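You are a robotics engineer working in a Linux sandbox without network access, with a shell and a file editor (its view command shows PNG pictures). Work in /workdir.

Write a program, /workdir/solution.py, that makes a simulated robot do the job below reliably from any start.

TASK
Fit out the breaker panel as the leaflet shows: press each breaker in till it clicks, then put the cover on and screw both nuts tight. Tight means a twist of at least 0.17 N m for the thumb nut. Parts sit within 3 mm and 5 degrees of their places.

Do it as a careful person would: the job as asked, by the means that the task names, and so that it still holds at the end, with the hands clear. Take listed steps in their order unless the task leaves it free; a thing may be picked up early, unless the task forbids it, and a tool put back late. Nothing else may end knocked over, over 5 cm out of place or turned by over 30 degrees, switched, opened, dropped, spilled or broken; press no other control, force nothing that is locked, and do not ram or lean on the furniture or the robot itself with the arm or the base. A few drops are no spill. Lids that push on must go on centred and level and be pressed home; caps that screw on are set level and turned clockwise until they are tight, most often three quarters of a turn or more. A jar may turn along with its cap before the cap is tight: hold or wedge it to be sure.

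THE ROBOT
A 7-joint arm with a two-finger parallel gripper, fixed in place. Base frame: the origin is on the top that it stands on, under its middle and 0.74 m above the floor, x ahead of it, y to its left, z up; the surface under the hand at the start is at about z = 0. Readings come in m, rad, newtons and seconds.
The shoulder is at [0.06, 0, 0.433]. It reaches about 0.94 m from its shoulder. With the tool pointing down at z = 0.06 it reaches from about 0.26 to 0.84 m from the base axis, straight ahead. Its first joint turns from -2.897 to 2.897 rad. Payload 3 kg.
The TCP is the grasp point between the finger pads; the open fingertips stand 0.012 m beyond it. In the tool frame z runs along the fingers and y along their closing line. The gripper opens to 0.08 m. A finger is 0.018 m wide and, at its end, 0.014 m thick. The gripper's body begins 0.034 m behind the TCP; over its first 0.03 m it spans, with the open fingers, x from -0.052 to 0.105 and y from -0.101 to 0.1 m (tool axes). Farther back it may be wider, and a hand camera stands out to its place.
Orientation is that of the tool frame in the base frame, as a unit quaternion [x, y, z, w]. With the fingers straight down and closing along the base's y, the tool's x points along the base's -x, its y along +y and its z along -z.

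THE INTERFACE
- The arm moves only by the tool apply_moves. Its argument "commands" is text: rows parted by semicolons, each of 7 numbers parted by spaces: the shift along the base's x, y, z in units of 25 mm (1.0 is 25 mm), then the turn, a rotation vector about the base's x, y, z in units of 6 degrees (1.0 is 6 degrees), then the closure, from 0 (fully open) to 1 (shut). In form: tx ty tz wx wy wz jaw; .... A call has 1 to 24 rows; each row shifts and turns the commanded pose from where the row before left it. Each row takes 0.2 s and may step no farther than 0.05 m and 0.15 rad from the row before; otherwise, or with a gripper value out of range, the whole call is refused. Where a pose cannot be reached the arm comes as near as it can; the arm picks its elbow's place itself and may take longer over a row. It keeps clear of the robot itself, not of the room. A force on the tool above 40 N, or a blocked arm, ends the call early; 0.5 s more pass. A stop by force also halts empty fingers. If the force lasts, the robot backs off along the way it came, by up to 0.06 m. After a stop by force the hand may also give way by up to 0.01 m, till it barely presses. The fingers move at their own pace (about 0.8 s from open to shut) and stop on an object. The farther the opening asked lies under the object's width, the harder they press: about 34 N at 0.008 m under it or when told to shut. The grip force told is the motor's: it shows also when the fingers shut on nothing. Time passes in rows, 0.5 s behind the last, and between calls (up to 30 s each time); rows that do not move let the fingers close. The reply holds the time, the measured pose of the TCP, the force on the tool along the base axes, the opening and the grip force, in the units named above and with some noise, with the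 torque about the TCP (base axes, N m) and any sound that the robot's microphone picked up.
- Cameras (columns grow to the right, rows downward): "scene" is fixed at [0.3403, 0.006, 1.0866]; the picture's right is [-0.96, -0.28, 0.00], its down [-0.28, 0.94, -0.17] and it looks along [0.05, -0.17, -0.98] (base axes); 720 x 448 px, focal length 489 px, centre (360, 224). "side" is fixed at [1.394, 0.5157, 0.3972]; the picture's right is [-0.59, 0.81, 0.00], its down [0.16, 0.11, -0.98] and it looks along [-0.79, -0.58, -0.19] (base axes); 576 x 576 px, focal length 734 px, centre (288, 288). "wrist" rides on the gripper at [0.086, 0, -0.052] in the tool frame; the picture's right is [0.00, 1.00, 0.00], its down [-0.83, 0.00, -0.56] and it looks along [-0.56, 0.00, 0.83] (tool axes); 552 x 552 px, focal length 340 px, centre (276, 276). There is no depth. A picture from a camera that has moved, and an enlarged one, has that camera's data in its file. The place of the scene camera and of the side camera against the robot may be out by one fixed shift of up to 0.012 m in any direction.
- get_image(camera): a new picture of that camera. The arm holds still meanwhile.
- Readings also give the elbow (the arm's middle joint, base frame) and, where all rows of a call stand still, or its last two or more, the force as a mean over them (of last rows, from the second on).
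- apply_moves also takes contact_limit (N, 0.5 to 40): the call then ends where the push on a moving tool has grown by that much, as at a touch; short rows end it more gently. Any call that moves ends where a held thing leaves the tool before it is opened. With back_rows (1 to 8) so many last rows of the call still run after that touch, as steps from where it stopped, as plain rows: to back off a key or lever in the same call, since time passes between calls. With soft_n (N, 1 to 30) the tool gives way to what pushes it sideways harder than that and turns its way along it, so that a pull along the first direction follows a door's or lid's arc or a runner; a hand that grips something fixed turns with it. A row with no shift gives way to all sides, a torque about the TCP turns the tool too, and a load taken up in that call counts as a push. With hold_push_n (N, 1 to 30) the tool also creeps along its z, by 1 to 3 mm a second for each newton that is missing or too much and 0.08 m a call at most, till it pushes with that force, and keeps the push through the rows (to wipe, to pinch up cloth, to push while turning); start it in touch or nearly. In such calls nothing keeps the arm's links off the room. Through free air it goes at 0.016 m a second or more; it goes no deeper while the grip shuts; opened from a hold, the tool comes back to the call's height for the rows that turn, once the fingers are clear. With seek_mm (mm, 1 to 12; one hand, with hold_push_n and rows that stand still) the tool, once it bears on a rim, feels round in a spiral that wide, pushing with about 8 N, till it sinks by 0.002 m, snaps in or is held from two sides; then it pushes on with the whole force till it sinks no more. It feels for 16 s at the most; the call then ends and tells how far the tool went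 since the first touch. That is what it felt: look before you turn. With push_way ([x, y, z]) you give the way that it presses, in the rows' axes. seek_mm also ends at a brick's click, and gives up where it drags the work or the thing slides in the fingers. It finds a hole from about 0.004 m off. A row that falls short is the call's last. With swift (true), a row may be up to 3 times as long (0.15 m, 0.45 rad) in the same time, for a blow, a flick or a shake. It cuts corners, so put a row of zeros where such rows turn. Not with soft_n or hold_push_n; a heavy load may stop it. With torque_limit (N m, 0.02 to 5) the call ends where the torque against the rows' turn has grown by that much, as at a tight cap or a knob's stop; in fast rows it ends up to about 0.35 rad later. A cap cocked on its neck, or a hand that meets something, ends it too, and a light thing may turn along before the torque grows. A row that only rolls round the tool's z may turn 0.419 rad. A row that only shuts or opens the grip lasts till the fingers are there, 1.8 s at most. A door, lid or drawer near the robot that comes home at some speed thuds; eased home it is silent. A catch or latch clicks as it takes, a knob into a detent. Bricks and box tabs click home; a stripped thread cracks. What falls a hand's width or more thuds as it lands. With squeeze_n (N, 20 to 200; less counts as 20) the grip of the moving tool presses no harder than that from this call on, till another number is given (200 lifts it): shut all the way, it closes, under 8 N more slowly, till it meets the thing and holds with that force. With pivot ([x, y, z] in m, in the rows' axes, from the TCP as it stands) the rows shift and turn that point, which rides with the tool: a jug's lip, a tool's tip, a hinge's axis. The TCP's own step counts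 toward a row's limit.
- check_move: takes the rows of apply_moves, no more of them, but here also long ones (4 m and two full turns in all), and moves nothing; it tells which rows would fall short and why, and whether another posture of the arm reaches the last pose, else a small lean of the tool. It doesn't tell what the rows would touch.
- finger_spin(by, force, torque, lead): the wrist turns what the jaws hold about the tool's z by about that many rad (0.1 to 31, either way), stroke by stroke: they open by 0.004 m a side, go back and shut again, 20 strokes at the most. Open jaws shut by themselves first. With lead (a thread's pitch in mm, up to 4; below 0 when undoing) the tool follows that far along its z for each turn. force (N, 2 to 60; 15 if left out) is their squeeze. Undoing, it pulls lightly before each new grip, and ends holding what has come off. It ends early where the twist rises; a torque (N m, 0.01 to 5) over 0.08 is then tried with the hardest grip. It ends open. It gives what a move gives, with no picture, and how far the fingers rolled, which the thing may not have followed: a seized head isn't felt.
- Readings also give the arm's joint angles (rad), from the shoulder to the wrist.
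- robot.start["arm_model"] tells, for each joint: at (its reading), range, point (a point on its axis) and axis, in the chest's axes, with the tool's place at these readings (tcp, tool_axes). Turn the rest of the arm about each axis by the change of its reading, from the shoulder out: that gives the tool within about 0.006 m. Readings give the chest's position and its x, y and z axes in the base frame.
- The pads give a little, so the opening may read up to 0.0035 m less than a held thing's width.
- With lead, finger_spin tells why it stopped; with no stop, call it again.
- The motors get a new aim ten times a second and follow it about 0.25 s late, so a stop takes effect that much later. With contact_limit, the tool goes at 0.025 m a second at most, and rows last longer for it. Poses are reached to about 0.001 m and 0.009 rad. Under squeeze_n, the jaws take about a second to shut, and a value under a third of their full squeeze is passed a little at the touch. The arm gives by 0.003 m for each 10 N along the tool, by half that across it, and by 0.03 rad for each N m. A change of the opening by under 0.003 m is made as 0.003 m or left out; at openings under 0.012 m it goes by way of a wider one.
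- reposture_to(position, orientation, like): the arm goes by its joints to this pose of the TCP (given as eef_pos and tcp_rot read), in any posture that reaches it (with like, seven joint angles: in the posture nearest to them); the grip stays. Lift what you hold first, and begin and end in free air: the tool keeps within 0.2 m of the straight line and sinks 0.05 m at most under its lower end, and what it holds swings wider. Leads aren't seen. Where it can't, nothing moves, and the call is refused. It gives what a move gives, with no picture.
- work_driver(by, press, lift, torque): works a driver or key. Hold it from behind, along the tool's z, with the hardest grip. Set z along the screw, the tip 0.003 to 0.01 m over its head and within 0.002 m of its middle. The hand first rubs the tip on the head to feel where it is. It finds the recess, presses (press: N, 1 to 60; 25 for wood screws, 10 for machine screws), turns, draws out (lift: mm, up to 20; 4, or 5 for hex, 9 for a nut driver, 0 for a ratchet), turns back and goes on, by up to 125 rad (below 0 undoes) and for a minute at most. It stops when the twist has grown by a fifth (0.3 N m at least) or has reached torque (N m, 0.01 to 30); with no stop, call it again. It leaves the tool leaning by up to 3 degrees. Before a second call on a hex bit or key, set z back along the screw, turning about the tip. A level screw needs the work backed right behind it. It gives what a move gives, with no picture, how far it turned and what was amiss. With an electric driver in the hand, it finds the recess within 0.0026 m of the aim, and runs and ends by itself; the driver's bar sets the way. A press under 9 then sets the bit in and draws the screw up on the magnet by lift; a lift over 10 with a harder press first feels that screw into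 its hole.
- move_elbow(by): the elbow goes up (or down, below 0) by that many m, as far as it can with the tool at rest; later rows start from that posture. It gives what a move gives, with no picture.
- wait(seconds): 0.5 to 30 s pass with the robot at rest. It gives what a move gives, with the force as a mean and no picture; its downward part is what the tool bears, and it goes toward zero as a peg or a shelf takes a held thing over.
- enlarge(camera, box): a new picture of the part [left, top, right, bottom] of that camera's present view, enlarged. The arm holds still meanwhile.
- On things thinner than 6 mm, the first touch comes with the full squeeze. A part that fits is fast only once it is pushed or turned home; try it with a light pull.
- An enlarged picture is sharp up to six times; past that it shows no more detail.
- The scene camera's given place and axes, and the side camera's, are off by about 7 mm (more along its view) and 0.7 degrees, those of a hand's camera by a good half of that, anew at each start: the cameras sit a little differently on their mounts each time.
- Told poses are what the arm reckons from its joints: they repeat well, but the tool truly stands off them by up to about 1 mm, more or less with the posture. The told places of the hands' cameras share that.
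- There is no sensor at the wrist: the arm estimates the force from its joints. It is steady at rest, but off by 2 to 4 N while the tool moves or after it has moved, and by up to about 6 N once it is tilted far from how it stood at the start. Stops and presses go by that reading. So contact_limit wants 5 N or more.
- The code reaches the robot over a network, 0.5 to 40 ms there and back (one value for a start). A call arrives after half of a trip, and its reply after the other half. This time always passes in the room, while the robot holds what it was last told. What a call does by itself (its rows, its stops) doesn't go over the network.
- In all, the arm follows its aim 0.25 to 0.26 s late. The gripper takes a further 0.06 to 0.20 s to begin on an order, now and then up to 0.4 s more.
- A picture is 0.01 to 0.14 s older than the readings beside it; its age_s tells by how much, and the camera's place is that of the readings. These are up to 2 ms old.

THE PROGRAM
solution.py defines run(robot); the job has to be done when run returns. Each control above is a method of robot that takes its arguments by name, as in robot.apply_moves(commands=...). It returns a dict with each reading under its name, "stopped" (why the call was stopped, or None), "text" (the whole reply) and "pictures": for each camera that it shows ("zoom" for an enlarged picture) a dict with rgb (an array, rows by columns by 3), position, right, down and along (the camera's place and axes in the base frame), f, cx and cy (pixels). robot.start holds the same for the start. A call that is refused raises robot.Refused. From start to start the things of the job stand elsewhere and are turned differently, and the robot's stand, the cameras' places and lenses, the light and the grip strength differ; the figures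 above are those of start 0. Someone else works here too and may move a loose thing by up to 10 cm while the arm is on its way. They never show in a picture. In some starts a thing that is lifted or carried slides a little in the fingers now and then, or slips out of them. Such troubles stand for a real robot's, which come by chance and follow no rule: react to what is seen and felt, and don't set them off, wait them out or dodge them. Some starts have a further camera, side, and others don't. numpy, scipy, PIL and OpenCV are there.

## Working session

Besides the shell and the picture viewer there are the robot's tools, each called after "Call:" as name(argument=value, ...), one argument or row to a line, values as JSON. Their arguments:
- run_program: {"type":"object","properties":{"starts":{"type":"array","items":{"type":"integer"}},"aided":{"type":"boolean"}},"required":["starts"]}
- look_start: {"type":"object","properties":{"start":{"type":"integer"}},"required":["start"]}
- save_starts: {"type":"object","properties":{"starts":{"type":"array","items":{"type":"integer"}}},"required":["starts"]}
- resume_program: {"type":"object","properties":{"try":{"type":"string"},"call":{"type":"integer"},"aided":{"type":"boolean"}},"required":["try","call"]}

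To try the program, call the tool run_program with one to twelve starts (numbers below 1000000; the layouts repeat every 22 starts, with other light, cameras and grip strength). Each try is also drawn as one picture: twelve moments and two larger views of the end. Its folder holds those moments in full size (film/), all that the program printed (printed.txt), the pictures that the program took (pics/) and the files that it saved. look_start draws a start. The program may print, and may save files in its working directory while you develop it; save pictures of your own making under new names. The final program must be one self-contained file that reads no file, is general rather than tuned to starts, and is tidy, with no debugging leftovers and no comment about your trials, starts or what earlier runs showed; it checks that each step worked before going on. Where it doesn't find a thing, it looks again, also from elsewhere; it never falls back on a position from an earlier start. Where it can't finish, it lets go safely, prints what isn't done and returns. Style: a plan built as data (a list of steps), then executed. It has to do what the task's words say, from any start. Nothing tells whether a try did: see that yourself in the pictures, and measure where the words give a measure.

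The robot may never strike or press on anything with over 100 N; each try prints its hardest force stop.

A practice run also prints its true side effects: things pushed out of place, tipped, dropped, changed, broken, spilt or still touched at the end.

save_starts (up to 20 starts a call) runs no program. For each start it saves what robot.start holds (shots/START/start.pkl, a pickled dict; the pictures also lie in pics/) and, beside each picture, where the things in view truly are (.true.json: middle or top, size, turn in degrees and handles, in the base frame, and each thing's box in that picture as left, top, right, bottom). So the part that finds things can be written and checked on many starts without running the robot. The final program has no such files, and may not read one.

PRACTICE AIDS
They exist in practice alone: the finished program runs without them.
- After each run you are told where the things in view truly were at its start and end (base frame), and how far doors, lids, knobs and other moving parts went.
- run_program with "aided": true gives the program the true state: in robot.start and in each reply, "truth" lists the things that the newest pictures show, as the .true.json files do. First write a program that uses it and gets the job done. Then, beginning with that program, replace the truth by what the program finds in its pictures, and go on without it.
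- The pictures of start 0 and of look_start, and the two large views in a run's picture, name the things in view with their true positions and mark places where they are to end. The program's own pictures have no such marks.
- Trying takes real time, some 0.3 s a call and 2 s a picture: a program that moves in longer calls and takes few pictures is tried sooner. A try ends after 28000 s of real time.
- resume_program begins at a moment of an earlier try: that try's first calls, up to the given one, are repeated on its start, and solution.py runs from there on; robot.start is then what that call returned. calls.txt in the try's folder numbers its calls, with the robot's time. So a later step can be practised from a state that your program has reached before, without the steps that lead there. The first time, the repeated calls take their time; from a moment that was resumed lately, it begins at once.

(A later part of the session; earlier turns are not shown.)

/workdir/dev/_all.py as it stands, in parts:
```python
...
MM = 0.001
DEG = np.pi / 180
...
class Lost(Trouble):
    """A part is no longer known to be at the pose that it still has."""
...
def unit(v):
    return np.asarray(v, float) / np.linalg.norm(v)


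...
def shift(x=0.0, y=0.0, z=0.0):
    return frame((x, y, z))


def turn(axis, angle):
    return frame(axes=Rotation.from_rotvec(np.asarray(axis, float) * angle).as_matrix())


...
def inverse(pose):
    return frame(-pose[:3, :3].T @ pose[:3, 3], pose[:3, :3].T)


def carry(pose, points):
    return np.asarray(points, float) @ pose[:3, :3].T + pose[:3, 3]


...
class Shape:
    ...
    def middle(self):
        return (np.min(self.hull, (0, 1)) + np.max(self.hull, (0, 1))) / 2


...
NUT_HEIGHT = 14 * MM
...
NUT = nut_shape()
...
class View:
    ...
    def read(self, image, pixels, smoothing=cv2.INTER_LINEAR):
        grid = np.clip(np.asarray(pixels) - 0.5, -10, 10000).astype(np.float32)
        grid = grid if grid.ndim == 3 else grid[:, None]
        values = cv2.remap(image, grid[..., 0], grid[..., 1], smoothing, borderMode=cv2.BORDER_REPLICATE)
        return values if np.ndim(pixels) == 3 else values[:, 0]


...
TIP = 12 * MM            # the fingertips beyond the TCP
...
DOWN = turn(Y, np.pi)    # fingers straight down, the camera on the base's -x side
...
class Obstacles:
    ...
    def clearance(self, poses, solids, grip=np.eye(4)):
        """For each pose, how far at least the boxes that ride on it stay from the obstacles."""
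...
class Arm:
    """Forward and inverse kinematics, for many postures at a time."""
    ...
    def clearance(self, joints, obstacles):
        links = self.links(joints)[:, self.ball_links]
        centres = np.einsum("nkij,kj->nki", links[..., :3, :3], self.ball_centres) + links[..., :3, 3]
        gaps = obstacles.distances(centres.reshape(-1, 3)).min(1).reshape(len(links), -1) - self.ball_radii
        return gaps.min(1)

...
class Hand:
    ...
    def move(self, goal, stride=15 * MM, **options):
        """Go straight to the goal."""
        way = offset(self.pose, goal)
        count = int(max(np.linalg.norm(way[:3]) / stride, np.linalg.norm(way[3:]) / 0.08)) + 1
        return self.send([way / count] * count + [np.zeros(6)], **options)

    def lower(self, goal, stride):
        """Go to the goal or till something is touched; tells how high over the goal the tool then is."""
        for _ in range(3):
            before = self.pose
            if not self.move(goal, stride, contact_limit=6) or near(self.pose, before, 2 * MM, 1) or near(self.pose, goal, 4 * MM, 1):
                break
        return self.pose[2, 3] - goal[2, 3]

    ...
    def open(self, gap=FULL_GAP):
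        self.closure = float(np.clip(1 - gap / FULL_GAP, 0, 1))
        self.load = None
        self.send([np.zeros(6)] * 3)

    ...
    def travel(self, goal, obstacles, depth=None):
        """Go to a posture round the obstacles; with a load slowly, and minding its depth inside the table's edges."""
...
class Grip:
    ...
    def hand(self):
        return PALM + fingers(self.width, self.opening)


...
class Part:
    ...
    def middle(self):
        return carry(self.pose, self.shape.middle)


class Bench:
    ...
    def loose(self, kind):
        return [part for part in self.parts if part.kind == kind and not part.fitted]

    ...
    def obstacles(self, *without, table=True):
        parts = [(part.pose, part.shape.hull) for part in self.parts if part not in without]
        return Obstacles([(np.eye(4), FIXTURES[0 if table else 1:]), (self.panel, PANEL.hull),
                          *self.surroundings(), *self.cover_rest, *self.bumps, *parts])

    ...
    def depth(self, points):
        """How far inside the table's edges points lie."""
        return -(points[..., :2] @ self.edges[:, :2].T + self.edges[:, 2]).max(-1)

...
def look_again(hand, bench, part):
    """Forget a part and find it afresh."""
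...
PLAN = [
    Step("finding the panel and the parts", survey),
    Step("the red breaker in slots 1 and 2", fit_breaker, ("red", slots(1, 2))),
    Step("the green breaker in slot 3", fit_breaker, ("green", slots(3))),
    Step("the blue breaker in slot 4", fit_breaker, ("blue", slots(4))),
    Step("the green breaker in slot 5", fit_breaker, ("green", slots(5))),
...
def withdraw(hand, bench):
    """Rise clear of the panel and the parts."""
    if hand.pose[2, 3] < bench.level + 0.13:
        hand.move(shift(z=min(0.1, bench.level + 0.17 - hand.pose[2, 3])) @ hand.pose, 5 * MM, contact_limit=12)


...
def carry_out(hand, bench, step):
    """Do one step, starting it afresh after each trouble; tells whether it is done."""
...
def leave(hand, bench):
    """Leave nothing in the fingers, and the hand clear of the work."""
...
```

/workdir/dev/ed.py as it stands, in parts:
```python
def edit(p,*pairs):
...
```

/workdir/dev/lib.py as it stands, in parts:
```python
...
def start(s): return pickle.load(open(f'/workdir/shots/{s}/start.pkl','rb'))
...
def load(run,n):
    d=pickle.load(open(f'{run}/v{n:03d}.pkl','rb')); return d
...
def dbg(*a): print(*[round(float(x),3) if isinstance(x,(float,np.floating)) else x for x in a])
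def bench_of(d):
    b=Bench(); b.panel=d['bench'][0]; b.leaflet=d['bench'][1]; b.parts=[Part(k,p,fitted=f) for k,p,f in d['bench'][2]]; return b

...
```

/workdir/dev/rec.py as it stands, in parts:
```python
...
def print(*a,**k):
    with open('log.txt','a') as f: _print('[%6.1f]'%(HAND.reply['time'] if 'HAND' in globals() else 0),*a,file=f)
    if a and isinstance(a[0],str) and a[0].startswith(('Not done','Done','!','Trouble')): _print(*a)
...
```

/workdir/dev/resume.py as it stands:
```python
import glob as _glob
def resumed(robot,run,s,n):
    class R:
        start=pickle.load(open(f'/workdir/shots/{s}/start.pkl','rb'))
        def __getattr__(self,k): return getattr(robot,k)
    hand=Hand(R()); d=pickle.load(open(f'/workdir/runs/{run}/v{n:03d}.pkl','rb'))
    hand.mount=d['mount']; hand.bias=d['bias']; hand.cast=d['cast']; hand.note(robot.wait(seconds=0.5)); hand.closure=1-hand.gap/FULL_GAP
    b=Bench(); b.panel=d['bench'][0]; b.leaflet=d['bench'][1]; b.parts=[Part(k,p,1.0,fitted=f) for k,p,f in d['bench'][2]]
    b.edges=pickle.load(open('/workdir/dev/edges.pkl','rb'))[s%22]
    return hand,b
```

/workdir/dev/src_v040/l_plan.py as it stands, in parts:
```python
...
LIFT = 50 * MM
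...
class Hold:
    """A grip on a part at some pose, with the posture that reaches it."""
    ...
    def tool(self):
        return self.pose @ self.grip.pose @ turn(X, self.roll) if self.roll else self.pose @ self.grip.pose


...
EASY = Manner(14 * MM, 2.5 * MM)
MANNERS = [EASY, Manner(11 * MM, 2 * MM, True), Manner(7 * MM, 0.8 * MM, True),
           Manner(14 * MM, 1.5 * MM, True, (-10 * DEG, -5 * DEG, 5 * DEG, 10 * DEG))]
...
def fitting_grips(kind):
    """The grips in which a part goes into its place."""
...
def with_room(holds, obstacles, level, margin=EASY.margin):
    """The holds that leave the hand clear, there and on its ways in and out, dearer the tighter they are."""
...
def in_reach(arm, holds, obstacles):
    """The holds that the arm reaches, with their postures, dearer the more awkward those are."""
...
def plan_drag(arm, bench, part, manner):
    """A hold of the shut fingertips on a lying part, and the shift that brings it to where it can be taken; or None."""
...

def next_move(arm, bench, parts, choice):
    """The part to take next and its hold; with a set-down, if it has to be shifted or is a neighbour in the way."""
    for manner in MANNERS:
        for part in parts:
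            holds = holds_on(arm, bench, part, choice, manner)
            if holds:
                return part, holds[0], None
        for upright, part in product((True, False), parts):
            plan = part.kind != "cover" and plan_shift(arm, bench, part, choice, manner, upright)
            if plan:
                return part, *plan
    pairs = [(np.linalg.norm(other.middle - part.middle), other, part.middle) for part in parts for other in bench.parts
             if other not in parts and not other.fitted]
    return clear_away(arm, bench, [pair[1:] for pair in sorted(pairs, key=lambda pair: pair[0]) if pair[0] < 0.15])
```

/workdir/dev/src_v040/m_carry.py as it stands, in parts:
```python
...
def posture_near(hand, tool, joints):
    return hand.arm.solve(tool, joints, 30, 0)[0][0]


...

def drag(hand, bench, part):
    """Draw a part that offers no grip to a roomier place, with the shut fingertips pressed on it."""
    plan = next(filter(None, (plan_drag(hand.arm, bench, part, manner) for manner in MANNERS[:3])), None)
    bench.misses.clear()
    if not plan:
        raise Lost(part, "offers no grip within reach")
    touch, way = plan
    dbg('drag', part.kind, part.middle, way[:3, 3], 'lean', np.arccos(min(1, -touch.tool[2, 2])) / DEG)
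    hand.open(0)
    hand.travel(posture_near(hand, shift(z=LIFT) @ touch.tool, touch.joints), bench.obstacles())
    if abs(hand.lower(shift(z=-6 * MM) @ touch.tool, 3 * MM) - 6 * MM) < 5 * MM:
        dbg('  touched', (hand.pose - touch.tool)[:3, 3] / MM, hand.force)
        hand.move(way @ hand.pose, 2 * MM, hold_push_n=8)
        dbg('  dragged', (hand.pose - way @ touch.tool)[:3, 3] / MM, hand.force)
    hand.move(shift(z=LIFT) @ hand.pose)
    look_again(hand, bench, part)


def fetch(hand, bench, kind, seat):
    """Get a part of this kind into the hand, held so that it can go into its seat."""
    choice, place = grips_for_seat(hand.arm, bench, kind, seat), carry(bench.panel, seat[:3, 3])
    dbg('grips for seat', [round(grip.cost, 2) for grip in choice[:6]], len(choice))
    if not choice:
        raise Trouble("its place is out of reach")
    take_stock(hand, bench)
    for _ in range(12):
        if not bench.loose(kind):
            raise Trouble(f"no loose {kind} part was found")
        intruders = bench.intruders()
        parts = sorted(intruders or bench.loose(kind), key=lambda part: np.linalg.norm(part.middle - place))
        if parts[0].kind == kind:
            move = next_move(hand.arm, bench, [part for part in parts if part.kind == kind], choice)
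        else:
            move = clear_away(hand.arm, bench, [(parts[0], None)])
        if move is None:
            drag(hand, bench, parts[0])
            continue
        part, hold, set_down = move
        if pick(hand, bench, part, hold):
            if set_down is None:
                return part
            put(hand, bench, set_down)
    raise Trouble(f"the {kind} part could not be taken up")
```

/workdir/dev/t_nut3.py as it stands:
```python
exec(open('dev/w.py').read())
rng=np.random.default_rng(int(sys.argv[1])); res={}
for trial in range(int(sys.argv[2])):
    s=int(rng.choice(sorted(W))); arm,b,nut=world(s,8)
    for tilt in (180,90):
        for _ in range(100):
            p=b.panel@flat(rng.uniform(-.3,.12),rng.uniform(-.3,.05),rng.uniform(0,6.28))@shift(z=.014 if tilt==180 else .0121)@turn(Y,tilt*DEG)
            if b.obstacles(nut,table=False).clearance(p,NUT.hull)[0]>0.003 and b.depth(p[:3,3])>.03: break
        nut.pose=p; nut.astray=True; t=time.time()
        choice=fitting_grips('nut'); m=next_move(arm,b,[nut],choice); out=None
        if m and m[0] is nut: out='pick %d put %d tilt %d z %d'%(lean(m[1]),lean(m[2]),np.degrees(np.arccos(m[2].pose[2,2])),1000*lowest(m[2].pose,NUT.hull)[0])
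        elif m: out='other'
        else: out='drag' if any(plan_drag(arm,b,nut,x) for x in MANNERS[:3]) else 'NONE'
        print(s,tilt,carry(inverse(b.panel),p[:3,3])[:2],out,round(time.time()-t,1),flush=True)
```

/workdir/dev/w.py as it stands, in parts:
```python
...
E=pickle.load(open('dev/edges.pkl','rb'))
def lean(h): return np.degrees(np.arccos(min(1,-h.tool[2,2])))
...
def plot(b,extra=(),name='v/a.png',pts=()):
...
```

View /workdir/v/a.png

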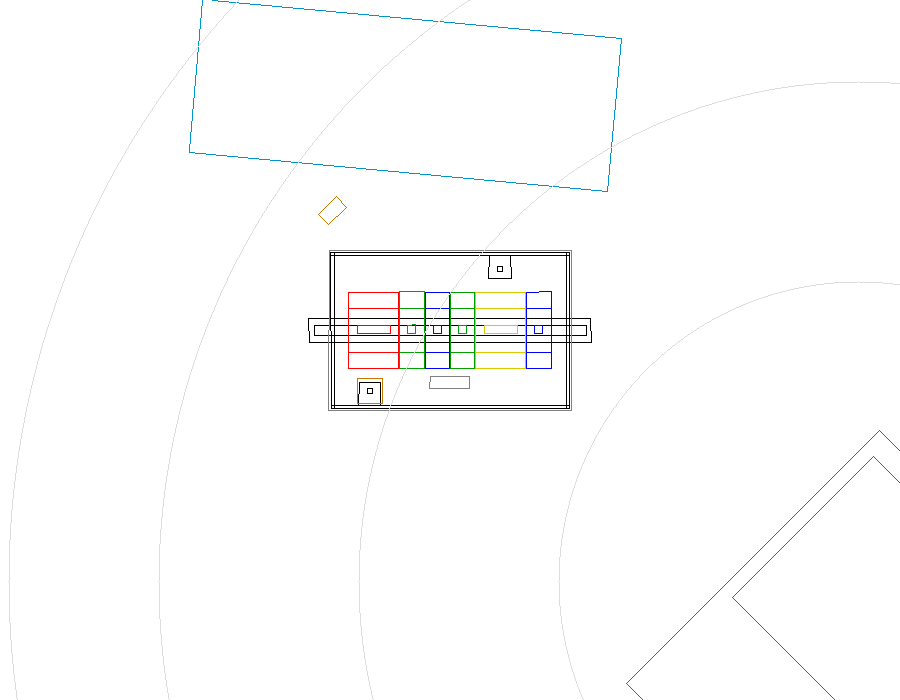

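View /workdir/v/b.png

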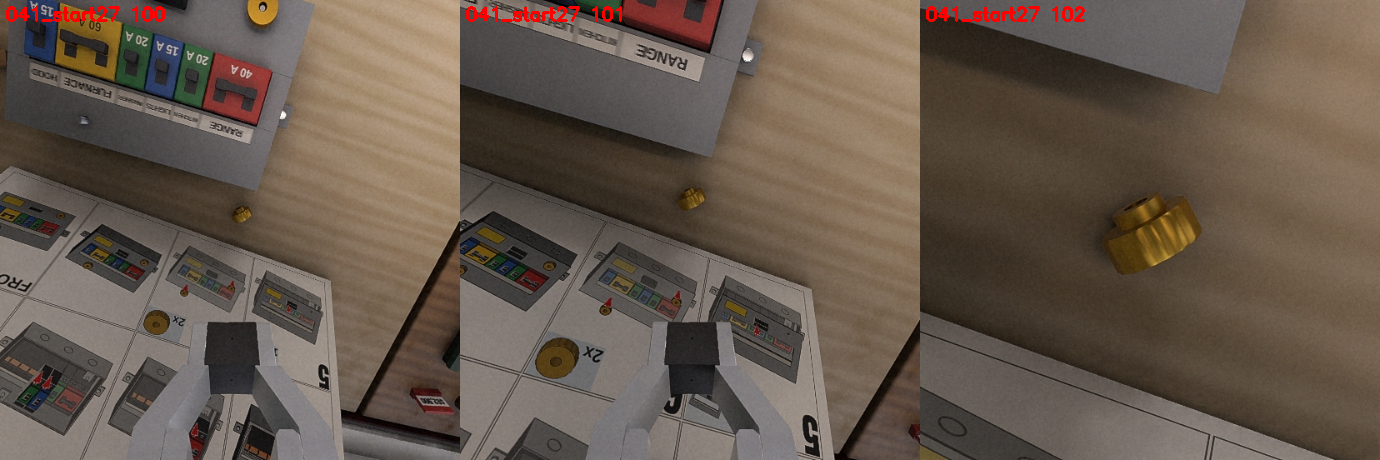

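```bash
cd /workdir && cat > /tmp/ed1.py <<'EOF'
exec(open('dev/ed.py').read())
edit('l_plan.py',
 ('''def next_move(arm, bench, parts, choice):''',
  '''def plan_topple(arm, bench, part):
    """A hold of the shut fingertips behind a nut on its rim, and the shift that tips it onto its collar; or None."""
    if part.kind != "nut" or abs(part.pose[2, 2]) > 0.3:
        return None
    way, things = -unit(part.pose[:3, 2] * [1, 1, 0]), bench.obstacles(part, table=False)
    spot = np.r_[carry(part.pose, (0, 0, NUT_HEIGHT + 7 * MM))[:2], bench.level + 19 * MM]
    landing = shift(*spot + 23 * MM * way - 10 * MM * Z)
    if things.clearance(landing, NUT.hull)[0] < -3 * MM or bench.depth(landing[:3, 3]) < 0.04:
        return None
    ends, push = np.array(list(product((-6.5 * MM, 6.5 * MM), (-14 * MM, 14 * MM), [TIP]))), shift(*20 * MM * way)
    tools = [(turn(Z, yaw * DEG) @ DOWN @ turn(Y, lean * DEG), abs(lean) / 20) for yaw in range(0, 360, 10) for lean in range(-30, 31, 5)]
    tips = [Grip(inverse(part.pose) @ shift(*spot - max(carry(tool, ends), key=way.dot)) @ tool, 0, cost, 0) for tool, cost in tools]
    pushed = with_room([Hold(tip, push @ part.pose, tip.cost) for tip in tips], things, bench.level)
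    touches = with_room([replace(hold, pose=part.pose) for hold in pushed], bench.obstacles(table=False), bench.level)
    touches = in_reach(arm, touches[:100], bench.obstacles(part))
    return (touches[0], push) if touches else None


def next_move(arm, bench, parts, choice):'''))
edit('m_carry.py',
 (('def drag(hand, bench, part):','def fetch('),
 '''def nudge(hand, bench, part):
    """With the shut fingertips, tip over a part that offers no grip, or press on it and draw it to a roomier place."""
    tipping = plan_topple(hand.arm, bench, part)
    plan = tipping or next(filter(None, (plan_drag(hand.arm, bench, part, manner) for manner in MANNERS[:3])), None)
    bench.misses.clear()
    if not plan:
        raise Lost(part, "offers no grip within reach")
    touch, way = plan
    dbg('topple' if tipping else 'drag', part.kind, part.middle, way[:3, 3], 'lean', np.arccos(min(1, -touch.tool[2, 2])) / DEG)
    hand.open(0)
    hand.travel(posture_near(hand, shift(z=LIFT) @ touch.tool, touch.joints), bench.obstacles())
    if tipping:
        if hand.lower(touch.tool, 3 * MM) < 2 * MM:
            hand.move(way @ touch.tool, 2 * MM, contact_limit=10)
    elif abs(hand.lower(shift(z=-6 * MM) @ touch.tool, 3 * MM) - 6 * MM) < 5 * MM:
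        dbg('  touched', (hand.pose - touch.tool)[:3, 3] / MM, hand.force)
        hand.move(way @ hand.pose, 2 * MM, hold_push_n=8)
    dbg('  nudged', (hand.pose - way @ touch.tool)[:3, 3] / MM, hand.force)
    hand.move(shift(z=LIFT) @ hand.pose)
    look_again(hand, bench, part)


'''),
 ('            drag(hand, bench, parts[0])','            nudge(hand, bench, parts[0])'))
EOF
python3 /tmp/ed1.py; cat > dev/t_rim.py <<'EOF'
exec(open('dev/w.py').read())
b=bench_of(dict(bench=pickle.load(open('dev/stuck/rim27.pkl','rb')))); s=27; b.edges=E[s%22]; arm=Arm(start(s%22))
nut=b.loose('nut')[0]; nut.astray=True
t=time.time(); p=plan_topple(arm,b,nut); print(p and (lean(p[0]),p[0].cost,p[1][:3,3]),time.time()-t)
t=time.time(); d=plan_drag(arm,b,nut,EASY); print(d and (lean(d[0]),d[0].cost,d[1][:3,3]),time.time()-t)
if p:
    cv2.imwrite('v/a.png',plot(b,[(p[0].tool,p[0].grip.hand,(255,0,255))]))
    nut.pose=shift(*(nut.middle[:2]+p[1][:2,3]*0.6),b.level); nut.astray=False
    m=next_move(arm,b,[nut],fitting_grips('nut')); print(m and (lean(m[1]),m[2] and lean(m[2])))
EOF
python3 dev/t_rim.py; grep -n "^ *[0-9]* .*9[89][0-9]\.\|99[0-9]\." runs/041_start27/calls.txt | head -20
```

```text
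(np.float64(0.0), np.float64(0.7106514819546952), array([-0.02 ,  0.001,  0.   ])) 0.1287398338317871
(np.float64(0.0), np.float64(0.37366497863339027), array([ 0.032,  0.078, -0.   ])) 4.076403856277466
(np.float64(15.000000000000018), np.float64(15.000000000000018))
532:532 981.5 s apply_moves
533:533 983.7 s reposture_to
534:534 984.9 s reposture_to
535:535 985.9 s reposture_to
536:536 985.9 s get_image
537:537 987.0 s apply_moves
538:538 991.5 s apply_moves
539:539 993.3 s apply_moves
540:540 995.4 s apply_moves
541:541 996.6 s wait
542:542 997.9 s apply_moves
```

```bash
cd /workdir && ls shots | tr '\n' ' '; cat > dev/e14.py <<'EOF'
ATTEMPTS=6
def run(robot):
    hand,bench=resumed(robot,'041_start27',5,99)
    hand.closure=1.0
    withdraw(hand,bench)
    look_again(hand,bench,bench.loose('nut')[0])
    dbg('Done',carry_out(hand,bench,PLAN[9]))
    leave(hand,bench)
EOF
python3 dev/build.py dev/resume.py dev/e14.py; cat dev/build.py
```

```text
0 1 10 11 12 13 14 15 16 17 18 19 2 20 21 3 4 5 6 7 8 9 import sys,glob,re
src=''.join(open(f).read() for f in sorted(glob.glob('/workdir/src/*.py')))
if len(sys.argv)>1:
    src+='\n\n'+open('/workdir/dev/rec.py').read()
    for f in sys.argv[1:]:
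        if f!='rec': src+='\n\n'+open(f).read()
else:
    src=''.join(l for l in src.splitlines(True) if not l.lstrip().startswith('dbg('))
open('/workdir/solution.py','w').write(src.rstrip()+'\n')
compile(src,'solution.py','exec')
```

Call:
resume_program(
  try="041_start27",
  call=542,
  aided=true,
)

```text
start 27: the program ran to its end; ended at 1319 s after 106 calls; force stops 0; side effects: none; picture: runs/042_start27/film.png
truly, at the start (base frame, m): panel cover middle [0.313, 0.008, 0.03], turned 139.0 degrees; red double breaker middle [0.711, 0.347, 0.025], turned -64.0 degrees; green breaker middle [0.422, 0.161, 0.037], turned -34.0 degrees; blue breaker middle [0.831, 0.277, 0.012], turned 137.0 degrees; green breaker middle [0.496, 0.487, 0.012], turned 66.0 degrees; yellow double breaker middle [0.593, 0.288, 0.025], turned 21.0 degrees; blue breaker middle [0.635, 0.433, 0.012], turned 165.0 degrees; thumb nut middle [0.487, 0.312, 0.007], turned -88.0 degrees; thumb nut middle [0.667, 0.109, 0.007], turned 69.0 degrees
truly, at the end (base frame, m): panel cover middle [0.527, 0.109, 0.079], turned -135.0 degrees; red double breaker middle [0.581, 0.163, 0.051], turned -135.0 degrees; green breaker middle [0.554, 0.137, 0.051], turned -135.0 degrees; blue breaker middle [0.464, 0.047, 0.051], turned -135.0 degrees; green breaker middle [0.518, 0.101, 0.051], turned -135.0 degrees; yellow double breaker middle [0.491, 0.074, 0.051], turned -135.0 degrees; blue breaker middle [0.536, 0.119, 0.051], turned -135.0 degrees; thumb nut middle [0.54, 0.209, 0.076], turned -113.0 degrees; thumb nut middle [0.535, 0.031, 0.076], turned 53.0 degrees; panel leaflet middle [0.736, -0.041, 0.133], turned -140.0 degrees; cover rest middle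 [0.314, 0.008, 0.009], turned -131.0 degrees; blue knob middle [0.283, -0.233, 0.019], turned 45.0 degrees; blue cartridge middle [0.219, -0.17, 0.027], turned -65.0 degrees; bonnet nut middle [0.159, -0.11, 0.006], turned 45.0 degrees
Done True
```

```bash
cd /workdir && cut -c1-190 runs/042_start27/log.txt | head -40
```

```text
[1017.9]    groups 3 [(3, array([0.696, 0.109, 0.014]))]
[1017.9]     tumbled 0.942 [0.84, 0.84, 0.83, 0.83, 0.83, 0.83, 0.82, 0.82]
[1017.9]     collar 135.356 58.318
[1017.9]    made out nut 0.839 False [0.6942 0.1086 0.0133] 90.151
[1017.9] grips for seat [0.0, 0.2, 0.45, 1.15, 0.0, 0.2] 144
[1017.9] topple nut [0.6942 0.1086 0.0133] [-0.02    0.0007  0.    ] lean 0.0
[1040.8]   nudged [ 0.4312  0.0769 -0.0228] [ 1.4  3.3 -2.1]
[1054.7]    groups 3 [(3, array([0.674, 0.105, 0.011]))]
[1054.7]     tumbled 0.985 [0.91, 0.91, 0.91, 0.9, 0.9, 0.9, 0.9, 0.9]
[1054.7]     collar 166.707 101.45
[1054.7]    made out nut 0.911 True [0.6741 0.1052 0.0075] 0.001
[1054.7] pick nut w 0.024 lean 15.001 cost 1.148 play 0.014 roll 0.0 at [0.6741 0.1052 0.0075] 
[1070.4]     collar 20.0 6.492
[1070.4]   hover v 15 True 0.865 [-0.01  0.33  0.08 -0.   -0.   -0.  ]
[1077.2]   shut 0.024 41.0 [-0.1  1.1  0. ] [ 0.05  0.19  0.26  0.33  0.1  -0.24]
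[1079.3]   in hand v 16 0.97 63 [-0.09  0.12  0.05 -0.31  0.22 -0.05] gap 0.024 [-0.8  2.9 -0.8]
[1091.7]   in hand v 17 0.998 64 [ 0.16 -0.05 -0.06 -0.25 -0.2  -0.07] gap 0.024 [ 1.7  0.8 -0.3]
[1095.9]    [apply_moves t=1097.8] stopped in row 7: the force on the tool changed by as much as was asked; the commanded pose now lies on the row's line, as far along as the tool got STOPPE
[1098.9]   put [ 0.4838  0.0842 -0.3484] [ 0.3  0.4 -0.6]
[1102.9]   stands v 18 True 0.799 [0.93 0.35 0.07 0.   0.   0.  ]
[1102.9] pick nut w 0.024 lean 0.004 cost 0.271 play 0.014 roll 0.0 at [0.443  0.3438 0.0082] 
[1109.3]     collar 23.0 10.402
[1109.3]   hover v 19 True 0.904 [ 0.53 -0.32 -0.09 -0.   -0.    0.  ]
[1116.1]   shut 0.024 41.0 [ 0.7  1.5 -0.4] [ 0.91 -0.27  0.5  -0.13 -0.09  0.17]
[1118.3]   in hand v 20 0.975 65 [-1.25  0.21  0.   -0.01  0.52 -0.  ] gap 0.024 [-0.5  0.4 -3.3]
[1128.0]   in hand v 21 0.93 65 [ 0.23  0.   -0.12  0.12 -0.17 -0.  ] gap 0.024 [ 3.5  1.7 -2.3]
[1128.0]   panel 0.932 82 [-0.18  0.2  -0.06 -0.    0.    0.03]
[1129.6]   in hand v 22 0.921 65 [-0.23  0.    0.11 -0.04 -0.15  0.01] gap 0.024 [ 1.7  2.7 -1.3]
[1129.6]   panel 0.951 82 [0.04 0.25 0.08 0.   0.   0.02]
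[1130.9]    [apply_moves t=1132.6] stopped in row 6: the force on the tool changed by as much as was asked; the commanded pose now lies on the row's line, as far along as the tool got STOPPE
[1133.7]   nut touch 10.192 [ 2.2  1.  -1.4] [  0.2    0.42 -10.19   0.1    0.12   0.13]
[1133.7]    [apply_moves t=1138.9] the tool went since the first touch: [0.0001, 0.0, -0.0001] | stopped in row 3: it sank and bears again, or is held from two sides; the commanded pose is n
[1140.0]   nut sought 6.592 [1.9 0.3 0.2] [ 0.35  0.58 -6.59  0.14 -0.45 -0.54]
[1140.0]    [finger_spin t=1185.9] fingers rolled: 12.008 | strokes: 5  [0.9, -0.1, -1.8]
[1185.9]   nut at 23 0.972 [-0.18 -0.09  4.64 -0.01 -0.01  0.  ]
[1186.9]    [finger_spin t=1242.5] fingers rolled: 12.008 | strokes: 6  [2.6, 1.1, -0.6]
[1242.5]   nut at 24 0.939 [ 0.21 -0.26  2.6   0.01  0.01 -0.  ]
[1243.6]    [finger_spin t=1296.8] fingers rolled: 12.008 | strokes: 6  [-1.2, 0.8, -1.2]
[1296.8]   nut at 25 0.937 [0.25 0.1  0.4  0.01 0.   0.  ]
[1297.8]    [finger_spin t=1314.0] fingers rolled: 1.868 | strokes: 3 | stopped: the twist at the wrist rose to the torque asked for STOPPED [1.0, 1.2, 0.4]
```

```bash
cd /workdir && python3 dev/build.py rec && cp -r src dev/src_v043 && sed -i "s/else: out='drag' if/else: out='topple' if plan_topple(arm,b,nut) else 'drag' if/; s/rng.uniform(-.3,.05)/rng.uniform(-.3,.15)/; s/for tilt in (180,90)/for tilt in (90,)/" dev/t_nut3.py && timeout 500 python3 dev/t_nut3.py 5 60 | awk '{print}' | grep -v " pick " ; echo finished
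```

```text
4 90 [-0.015  0.092] drag 6.3
1 90 [-0.132  0.121] topple 2.1
18 90 [ 0.103 -0.157] other 10.0
3 90 [ 0.088 -0.153] topple 2.0
10 90 [-0.183 -0.099] other 10.4
0 90 [ 0.033 -0.12 ] topple 2.3
13 90 [-0.134  0.052] topple 2.2
13 90 [ 0.098 -0.132] other 10.9
20 90 [ 0.103 -0.237] topple 2.0
finished
```

Call:
run_program(
  starts=[35,36,37,38,39,40,41,42,43],
)

```text
start 35: the program ran to its end; ended at 1404 s after 736 calls; force stops 0; side effects: none; picture: runs/043_start35/film.png
truly, at the start (base frame, m): panel cover middle [0.061, -0.282, 0.03], turned 112.0 degrees; red double breaker middle [0.527, -0.283, 0.025], turned -136.0 degrees; green breaker middle [0.647, -0.257, 0.012], turned -138.0 degrees; blue breaker middle [0.347, -0.411, 0.012], turned 111.0 degrees; green breaker middle [0.564, -0.137, 0.012], turned -9.0 degrees; yellow double breaker middle [0.402, -0.05, 0.025], turned -164.0 degrees; blue breaker middle [0.446, -0.411, 0.012], turned -94.0 degrees; thumb nut middle [0.273, -0.115, 0.007], turned 134.0 degrees; thumb nut middle [0.242, -0.422, 0.007], turned -122.0 degrees; panel leaflet middle [0.32, -0.564, 0.133], turned 180.0 degrees; cover rest middle [0.061, -0.282, 0.009], turned -158.0 degrees; blue knob middle [-0.115, -0.365, 0.019], turned 0.0 degrees; blue cartridge middle [-0.115, -0.275, 0.027], turned -110.0 degrees; red knob middle [-0.2, -0.365, 0.019], turned 0.0 degrees; red cartridge middle [-0.19, -0.275, 0.027], turned -160.0 degrees
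truly, at the end (base frame, m): panel cover middle [0.3, -0.295, 0.079], turned 180.0 degrees; red double breaker middle [0.376, -0.295, 0.051], turned 180.0 degrees; green breaker middle [0.287, -0.295, 0.051], turned 180.0 degrees; blue breaker middle [0.313, -0.295, 0.051], turned 180.0 degrees; green breaker middle [0.338, -0.295, 0.051], turned 180.0 degrees; yellow double breaker middle [0.249, -0.295, 0.051], turned -180.0 degrees; blue breaker middle [0.211, -0.295, 0.051], turned 180.0 degrees; thumb nut middle [0.38, -0.234, 0.076], turned -103.0 degrees; thumb nut middle [0.25, -0.356, 0.076], turned 38.0 degrees; panel leaflet middle [0.32, -0.564, 0.133], turned 180.0 degrees; cover rest middle [0.061, -0.282, 0.009], turned -158.0 degrees; blue knob middle [-0.115, -0.365, 0.019], turned 0.0 degrees; blue cartridge middle [-0.115, -0.275, 0.027], turned -110.0 degrees; bonnet nut middle [-0.115, -0.19, 0.006], turned 0.0 degrees
Trouble with the green breaker in slot 3: something is in the way of setting the green part down.
Trouble with the yellow breaker in slots 6 and 7: the yellow part has fallen.
Trouble with the yellow breaker in slots 6 and 7: the yellow part has fallen.
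Done: the panel is fitted out.

start 36: the program ran to its end; ended at 1146 s after 585 calls; force stops 0; side effects: none; picture: runs/043_start36/film.png
truly, at the start (base frame, m): panel cover middle [0.076, -0.274, 0.03], turned 92.0 degrees; red double breaker middle [0.648, -0.15, 0.025], turned 130.0 degrees; green breaker middle [0.59, -0.296, 0.012], turned 62.0 degrees; blue breaker middle [0.482, -0.224, 0.037], turned -179.0 degrees; green breaker middle [0.676, -0.297, 0.012], turned -149.0 degrees; yellow double breaker middle [0.275, -0.117, 0.025], turned -92.0 degrees; blue breaker middle [0.627, -0.43, 0.012], turned 26.0 degrees; thumb nut middle [0.507, -0.347, 0.007], turned -109.0 degrees; thumb nut middle [0.366, -0.429, 0.007], turned -51.0 degrees; panel leaflet middle [0.312, -0.567, 0.133], turned -179.0 degrees
truly, at the end (base frame, m): panel cover middle [0.35, -0.295, 0.079], turned -180.0 degrees; red double breaker middle [0.426, -0.295, 0.051], turned 180.0 degrees; green breaker middle [0.388, -0.295, 0.051], turned 180.0 degrees; blue breaker middle [0.363, -0.295, 0.051], turned -180.0 degrees; green breaker middle [0.337, -0.295, 0.051], turned 180.0 degrees; yellow double breaker middle [0.299, -0.295, 0.051], turned -180.0 degrees; blue breaker middle [0.261, -0.295, 0.051], turned -180.0 degrees; thumb nut middle [0.43, -0.234, 0.076], turned -151.0 degrees; thumb nut middle [0.3, -0.356, 0.076], turned -129.0 degrees; panel leaflet middle [0.312, -0.567, 0.133], turned -179.0 degrees; cover rest middle [0.076, -0.274, 0.009], turned -178.0 degrees; blue knob middle [-0.065, -0.365, 0.019], turned 0.0 degrees; blue cartridge middle [-0.065, -0.275, 0.027], turned -110.0 degrees; bonnet nut middle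 [-0.065, -0.19, 0.006], turned 0.0 degrees
Done: the panel is fitted out.

start 37: the program ran to its end; ended at 1252 s after 633 calls; force stops 0; side effects: none; picture: runs/043_start37/film.png
truly, at the start (base frame, m): panel cover middle [0.1, -0.266, 0.03], turned 95.0 degrees; red double breaker middle [0.683, -0.302, 0.025], turned -66.0 degrees; green breaker middle [0.557, -0.254, 0.012], turned -128.0 degrees; blue breaker middle [0.361, -0.417, 0.012], turned 41.0 degrees; green breaker middle [0.574, -0.393, 0.012], turned -21.0 degrees; yellow double breaker middle [0.577, -0.114, 0.025], turned -34.0 degrees; blue breaker middle [0.46, -0.098, 0.012], turned 123.0 degrees; thumb nut middle [0.247, -0.087, 0.007], turned 157.0 degrees; thumb nut middle [0.352, -0.166, 0.007], turned 150.0 degrees; panel leaflet middle [0.37, -0.564, 0.133], turned 180.0 degrees; cover rest middle [0.1, -0.266, 0.009], turned -175.0 degrees
truly, at the end (base frame, m): panel cover middle [0.351, -0.296, 0.079], turned -180.0 degrees; red double breaker middle [0.426, -0.295, 0.051], turned 180.0 degrees; green breaker middle [0.388, -0.295, 0.051], turned 180.0 degrees; blue breaker middle [0.261, -0.295, 0.051], turned 180.0 degrees; green breaker middle [0.337, -0.295, 0.051], turned -180.0 degrees; yellow double breaker middle [0.299, -0.295, 0.051], turned -180.0 degrees; blue breaker middle [0.363, -0.295, 0.051], turned 180.0 degrees; thumb nut middle [0.43, -0.234, 0.076], turned 24.0 degrees; thumb nut middle [0.3, -0.356, 0.076], turned 130.0 degrees; panel leaflet middle [0.37, -0.564, 0.133], turned 180.0 degrees; cover rest middle [0.1, -0.266, 0.009], turned -175.0 degrees; blue knob middle [-0.065, -0.365, 0.019], turned 0.0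 degrees; blue cartridge middle [-0.065, -0.275, 0.027], turned -110.0 degrees; bonnet nut middle [-0.065, -0.19, 0.006], turned 0.0 degrees
Done: the panel is fitted out.

start 38: the program ran to its end; ended at 1173 s after 587 calls; force stops 0; side effects: none; picture: runs/043_start38/film.png
truly, at the start (base frame, m): panel cover middle [0.271, -0.157, 0.03], turned 56.0 degrees; red double breaker middle [0.699, -0.014, 0.025], turned -158.0 degrees; green breaker middle [0.802, -0.353, 0.012], turned 177.0 degrees; blue breaker middle [0.792, -0.203, 0.012], turned 138.0 degrees; green breaker middle [0.559, 0.011, 0.012], turned 168.0 degrees; yellow double breaker middle [0.811, -0.083, 0.025], turned 76.0 degrees; blue breaker middle [0.554, -0.095, 0.012], turned 127.0 degrees; thumb nut middle [0.698, -0.23, 0.007], turned -43.0 degrees; thumb nut middle [0.583, -0.368, 0.007], turned 12.0 degrees; cover rest middle [0.271, -0.157, 0.009], turned 146.0 degrees
truly, at the end (base frame, m): panel cover middle [0.5, -0.245, 0.079], turned 180.0 degrees; red double breaker middle [0.576, -0.245, 0.051], turned 180.0 degrees; green breaker middle [0.487, -0.245, 0.051], turned 179.0 degrees; blue breaker middle [0.411, -0.245, 0.051], turned 180.0 degrees; green breaker middle [0.538, -0.245, 0.051], turned 179.0 degrees; yellow double breaker middle [0.449, -0.245, 0.051], turned 180.0 degrees; blue breaker middle [0.513, -0.245, 0.051], turned 180.0 degrees; thumb nut middle [0.58, -0.184, 0.076], turned -48.0 degrees; thumb nut middle [0.45, -0.306, 0.076], turned -35.0 degrees; panel leaflet middle [0.509, -0.509, 0.133], turned -178.0 degrees; cover rest middle [0.271, -0.157, 0.009], turned 146.0 degrees; blue knob middle [0.085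, -0.315, 0.019], turned 0.0 degrees; blue cartridge middle [0.085, -0.225, 0.027], turned -110.0 degrees; bonnet nut middle [0.085, -0.14, 0.006], turned 0.0 degrees
Done: the panel is fitted out.

start 39: the program ran to its end; ended at 1295 s after 650 calls; force stops 0; side effects: none; picture: runs/043_start39/film.png
truly, at the start (base frame, m): panel cover middle [0.329, 0.046, 0.03], turned 122.0 degrees; red double breaker middle [0.78, 0.199, 0.025], turned 178.0 degrees; green breaker middle [0.69, 0.469, 0.012], turned 14.0 degrees; blue breaker middle [0.508, 0.469, 0.012], turned -88.0 degrees; green breaker middle [0.59, 0.396, 0.012], turned 62.0 degrees; yellow double breaker middle [0.752, 0.378, 0.025], turned -156.0 degrees; blue breaker middle [0.589, 0.583, 0.012], turned 161.0 degrees; thumb nut middle [0.49, 0.305, 0.007], turned -155.0 degrees; thumb nut middle [0.405, 0.212, 0.007], turned 93.0 degrees
truly, at the end (base frame, m): panel cover middle [0.528, 0.18, 0.079], turned -135.0 degrees; red double breaker middle [0.581, 0.234, 0.051], turned -135.0 degrees; green breaker middle [0.518, 0.171, 0.051], turned -135.0 degrees; blue breaker middle [0.536, 0.189, 0.051], turned -135.0 degrees; green breaker middle [0.554, 0.207, 0.051], turned -135.0 degrees; yellow double breaker middle [0.491, 0.144, 0.051], turned -135.0 degrees; blue breaker middle [0.464, 0.117, 0.051], turned -135.0 degrees; thumb nut middle [0.54, 0.28, 0.076], turned 178.0 degrees; thumb nut middle [0.535, 0.102, 0.076], turned 31.0 degrees; panel leaflet middle [0.625, -0.076, 0.133], turned -140.0 degrees; cover rest middle [0.329, 0.046, 0.009], turned -148.0 degrees; blue knob middle [0.283, -0.163, 0.019], turned 45.0 degrees; blue cartridge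 middle [0.219, -0.099, 0.027], turned -65.0 degrees; bonnet nut middle [0.159, -0.039, 0.006], turned 45.0 degrees
Done: the panel is fitted out.

start 40: the program ran to its end; ended at 1494 s after 762 calls; force stops 0; side effects: none; picture: runs/043_start40/film.png
truly, at the start (base frame, m): panel cover middle [0.02, -0.321, 0.03], turned 95.0 degrees; red double breaker middle [0.551, -0.238, 0.025], turned -57.0 degrees; green breaker middle [0.518, -0.142, 0.012], turned -155.0 degrees; blue breaker middle [0.545, -0.421, 0.012], turned -127.0 degrees; green breaker middle [0.334, -0.005, 0.012], turned 29.0 degrees; yellow double breaker middle [0.436, -0.224, 0.025], turned 130.0 degrees; blue breaker middle [0.332, -0.172, 0.037], turned -73.0 degrees; thumb nut middle [0.407, -0.367, 0.007], turned 11.0 degrees; thumb nut middle [0.261, -0.122, 0.007], turned 174.0 degrees
truly, at the end (base frame, m): panel cover middle [0.249, -0.296, 0.079], turned -180.0 degrees; red double breaker middle [0.326, -0.295, 0.051], turned 180.0 degrees; green breaker middle [0.237, -0.295, 0.051], turned 180.0 degrees; blue breaker middle [0.161, -0.295, 0.051], turned 180.0 degrees; green breaker middle [0.288, -0.295, 0.051], turned -180.0 degrees; yellow double breaker middle [0.199, -0.295, 0.051], turned 180.0 degrees; blue breaker middle [0.263, -0.295, 0.051], turned -180.0 degrees; thumb nut middle [0.2, -0.356, 0.076], turned -101.0 degrees; thumb nut middle [0.33, -0.234, 0.076], turned -48.0 degrees; panel leaflet middle [0.27, -0.564, 0.133], turned 180.0 degrees; cover rest middle [0.02, -0.321, 0.009], turned -175.0 degrees; blue knob middle [-0.165, -0.365, 0.019], turned 0.0 degrees; blue cartridge middle [-0.165, -0.275, 0.027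], turned -110.0 degrees; bonnet nut middle [-0.165, -0.19, 0.006], turned 0.0 degrees
Trouble with the green breaker in slot 3: the green part has fallen.
Trouble with the green breaker in slot 3: the green part has fallen.
Trouble with the green breaker in slot 3: the green part has fallen.
Trouble with the yellow breaker in slots 6 and 7: the yellow part has fallen.
Trouble with the yellow breaker in slots 6 and 7: the yellow part has fallen.
Done: the panel is fitted out.

start 41: the program ran to its end; ended at 1351 s after 696 calls; force stops 0; side effects: none; picture: runs/043_start41/film.png
truly, at the start (base frame, m): panel cover middle [0.291, 0.027, 0.03], turned 137.0 degrees; red double breaker middle [0.569, 0.564, 0.025], turned 77.0 degrees; green breaker middle [0.714, 0.248, 0.012], turned -118.0 degrees; blue breaker middle [0.644, 0.325, 0.012], turned -29.0 degrees; green breaker middle [0.844, 0.299, 0.012], turned -12.0 degrees; yellow double breaker middle [0.411, 0.425, 0.025], turned -162.0 degrees; blue breaker middle [0.689, 0.473, 0.012], turned -163.0 degrees; thumb nut middle [0.518, 0.4, 0.007], turned 106.0 degrees; thumb nut middle [0.568, 0.067, 0.007], turned -130.0 degrees
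truly, at the end (base frame, m): panel cover middle [0.527, 0.18, 0.079], turned -135.0 degrees; red double breaker middle [0.581, 0.234, 0.051], turned -135.0 degrees; green breaker middle [0.554, 0.207, 0.051], turned -135.0 degrees; blue breaker middle [0.464, 0.117, 0.051], turned -135.0 degrees; green breaker middle [0.518, 0.171, 0.051], turned -135.0 degrees; yellow double breaker middle [0.491, 0.144, 0.051], turned -135.0 degrees; blue breaker middle [0.536, 0.189, 0.051], turned -135.0 degrees; thumb nut middle [0.54, 0.28, 0.076], turned -168.0 degrees; thumb nut middle [0.535, 0.102, 0.076], turned 132.0 degrees; panel leaflet middle [0.711, -0.02, 0.133], turned -136.0 degrees; cover rest middle [0.292, 0.027, 0.009], turned -133.0 degrees; blue knob middle [0.283, -0.163, 0.019], turned 45.0 degrees; blue cartridge middle [0.219, -0.099, 0.027], turned -65.0 degrees; bonnet nut middle [0.159, -0.039, 0.006], turned 45.0 degrees
Trouble with the blue breaker in slot 4: the blue part has fallen.
Done: the panel is fitted out.

start 42: the program ran to its end; ended at 1183 s after 579 calls; force stops 0; side effects: none; picture: runs/043_start42/film.png
truly, at the start (base frame, m): panel cover middle [0.023, -0.274, 0.03], turned 94.0 degrees; red double breaker middle [0.677, -0.408, 0.025], turned -167.0 degrees; green breaker middle [0.523, -0.432, 0.012], turned 24.0 degrees; blue breaker middle [0.295, -0.188, 0.037], turned -89.0 degrees; green breaker middle [0.453, -0.008, 0.012], turned 55.0 degrees; yellow double breaker middle [0.532, -0.271, 0.025], turned -5.0 degrees; blue breaker middle [0.431, -0.129, 0.012], turned -65.0 degrees; thumb nut middle [0.148, -0.205, 0.007], turned -129.0 degrees; thumb nut middle [0.335, -0.13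, 0.007], turned -167.0 degrees
truly, at the end (base frame, m): panel cover middle [0.3, -0.295, 0.079], turned -180.0 degrees; red double breaker middle [0.376, -0.295, 0.051], turned -180.0 degrees; green breaker middle [0.338, -0.295, 0.051], turned 180.0 degrees; blue breaker middle [0.313, -0.295, 0.051], turned 180.0 degrees; green breaker middle [0.287, -0.295, 0.051], turned 180.0 degrees; yellow double breaker middle [0.249, -0.295, 0.051], turned 180.0 degrees; blue breaker middle [0.211, -0.295, 0.051], turned 179.0 degrees; thumb nut middle [0.25, -0.356, 0.076], turned -141.0 degrees; thumb nut middle [0.38, -0.234, 0.076], turned 63.0 degrees; panel leaflet middle [0.245, -0.56, 0.133], turned 179.0 degrees; cover rest middle [0.022, -0.274, 0.009], turned -176.0 degrees; blue knob middle [-0.115, -0.365, 0.019], turned 0.0 degrees; blue cartridge middle [-0.115, -0.275, 0.027], turned -110.0 degrees; bonnet nut middle [-0.115, -0.19, 0.006], turned 0.0 degrees
Done: the panel is fitted out.

start 43: the program ran to its end; ended at 1156 s after 591 calls; force stops 0; side effects: none; picture: runs/043_start43/film.png
truly, at the start (base frame, m): panel cover middle [0.328, -0.025, 0.03], turned 123.0 degrees; red double breaker middle [0.537, 0.404, 0.025], turned 49.0 degrees; green breaker middle [0.352, 0.316, 0.012], turned 81.0 degrees; blue breaker middle [0.654, 0.342, 0.012], turned 109.0 degrees; green breaker middle [0.773, 0.21, 0.012], turned 114.0 degrees; yellow double breaker middle [0.395, 0.203, 0.025], turned -119.0 degrees; blue breaker middle [0.827, 0.351, 0.037], turned 128.0 degrees; thumb nut middle [0.672, 0.191, 0.007], turned 66.0 degrees; thumb nut middle [0.449, 0.289, 0.007], turned -21.0 degrees; panel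 leaflet middle [0.626, -0.102, 0.133], turned -131.0 degrees; cover rest middle [0.328, -0.025, 0.009], turned -147.0 degrees
truly, at the end (base frame, m): panel cover middle [0.527, 0.11, 0.079], turned -135.0 degrees; red double breaker middle [0.581, 0.163, 0.051], turned -135.0 degrees; green breaker middle [0.554, 0.137, 0.051], turned -135.0 degrees; blue breaker middle [0.536, 0.119, 0.051], turned -135.0 degrees; green breaker middle [0.518, 0.101, 0.051], turned -135.0 degrees; yellow double breaker middle [0.491, 0.074, 0.051], turned -135.0 degrees; blue breaker middle [0.464, 0.047, 0.051], turned -135.0 degrees; thumb nut middle [0.535, 0.031, 0.076], turned 1.0 degrees; thumb nut middle [0.54, 0.209, 0.076], turned -44.0 degrees; panel leaflet middle [0.626, -0.102, 0.133], turned -131.0 degrees; cover rest middle [0.328, -0.025, 0.009], turned -147.0 degrees; blue knob middle [0.283, -0.233, 0.019], turned 45.0 degrees; blue cartridge middle [0.219, -0.17, 0.027], turned -65.0 degrees; bonnet nut middle [0.159, -0.11, 0.006], turned 45.0 degrees
Done: the panel is fitted out.
```

```bash
cd /workdir; grep -h "heard" runs/043*/log.txt | sed 's/.*heard: //; s/  *\[.*//; s/|.*//' | sort | uniq -c; grep -n -B14 -A12 "in the way" runs/043_start35/log.txt | cut -c1-230; grep -h "pressed" runs/043*/log.txt | awk '{print $NF}' | tr -d ']' | sort -n | tr '\n' ' '
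```

```text
     51 snap
      3 snap 
20-[ 124.5]   panel 0.934 312 [ 0.15 -0.44  0.    0.01  0.   -0.02]
21-[ 126.2]    [apply_moves t=128.0] stopped in row 6: the force on the tool changed by as much as was asked; the commanded pose now lies on the row's line, as far along as the tool got STOPPED [0.0, -0.9, -2.9]
22-[ 129.2]   touch 1.514 [ 0.4 -0.9 -2.5]
23-[ 132.9]    [apply_moves t=133.9] heard: snap  [-6.0, 5.4, 17.5]
24-[ 133.9]   pressed True 0.214 [-6.   5.4 17.5]
25-[ 140.3] after red v 27 0.824 313 [-0.02 -0.1   0.49  0.18  0.24 -0.14] exact 0.786 [ 0.03 -0.13  0.41  0.14  0.1  -0.11]
26-[ 140.3] grips for seat [np.float64(0.0), np.float64(0.7)] 2
27-[ 140.3] pick green w 0.076 lean 45.096 cost 2.076 play 0.014 roll 0.0 at [ 0.5639 -0.1368  0.0117] 
28-[ 148.7]   hover v 28 True 0.682 [ 0.08 -0.4  -0.48  0.07 -0.05  0.01]
29-[ 155.3]   shut 0.076 41.0 [-0.7 -2.2 -1.5] [-1.46 -0.45  0.28 -0.22 -0.26  0.2 ]
30-[ 157.5]   in hand v 29 0.841 346 [ 1.26  0.45 -0.54  0.36  0.19 -0.27] gap 0.076 [ 0.9 -0.6 -5. ]
31-[ 165.4]   in hand v 30 0.797 346 [ 0.08  0.02 -0.08 -0.05  0.28 -0.02] gap 0.076 [ 2.  -0.4 -3.3]
32-[ 167.8]    [apply_moves t=170.7] stopped in row 12: the force on the tool changed by as much as was asked; the commanded pose now lies on the row's line, as far along as the tool got STOPPED [1.7, -0.5, -2.0]
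33-[ 171.8]    [apply_moves t=172.9] stopped in row 3: the force on the tool changed by as much as was asked; the commanded pose now lies on the row's line, as far along as the tool got STOPPED [2.1, -0.5, -1.1]
34:[ 174.0] Trouble with the green breaker in slot 3: something is in the way of setting the green part down.
35-[ 189.4]   in hand v 31 0.766 347 [-0.07 -0.03  0.12  0.24 -0.2   0.36] gap 0.076 [-0.7 -0.5 -2.6]
36-[ 194.8]    [apply_moves t=196.7] stopped in row 6: the force on the tool changed by as much as was asked; the commanded pose now lies on the row's line, as far along as the tool got STOPPED [0.3, -2.0, -0.4]
37-[ 197.8]   put [ 0.3117 -0.5664 -0.6619] [ 0.4 -2.1 -0.3]
38-[ 201.6]   stands v 32 False 0.682 [0. 0. 0. 0. 0. 0.]
39-[ 201.6] grips for seat [np.float64(0.0), np.float64(0.7)] 2
40-[ 201.6] pick green w 0.044 lean 0.0 cost 0.017 play 0.014 roll 0.0 at [0.5854 0.0199 0.0371] 
41-[ 207.2]   hover v 33 True 0.792 [ 0.11 -0.37 -1.36  0.06  0.04  0.42]
42-[ 214.0]   shut 0.044 40.6 [ 0.3  0.  -0.8] [ 0.23 -0.27  0.26  0.45 -0.21 -0.31]
43-[ 216.2]   in hand v 34 0.827 325 [-0.25  0.35 -0.64 -0.38  0.23  0.14] gap 0.044 [ 0.1 -1.6 -2.9]
44-[ 229.7]   slid? 0.313 0.719 [ 0.05  0.06  8.97  0.4   0.28 -0.21]
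45-[ 229.7]   in hand v 35 0.719 312 [ 0.05  0.06  8.97  0.4   0.28 -0.21] gap 0.043 [ 1.  -0.5 -1.2]
46-[ 229.7]   panel 0.982 485 [ 0.07  0.22  0.14 -0.    0.01 -0.06]
-4.9 -3.1 -1.6            3.6 3.6 3.8 4.7 4.9 6.2 6.4 6.4 6.5 7.2 7.5 10.7 11.3 13.5 14.4 16.2 16.4 16.4 17.2 17.3 17.5 17.6 18.8 18.9 20.3 22.3 22.3 22.3 22.6 22.6 23.1 23.2 23.8 24.2 25.6 26.6 27.1 28.4 29.3 29.5 30.1 
```

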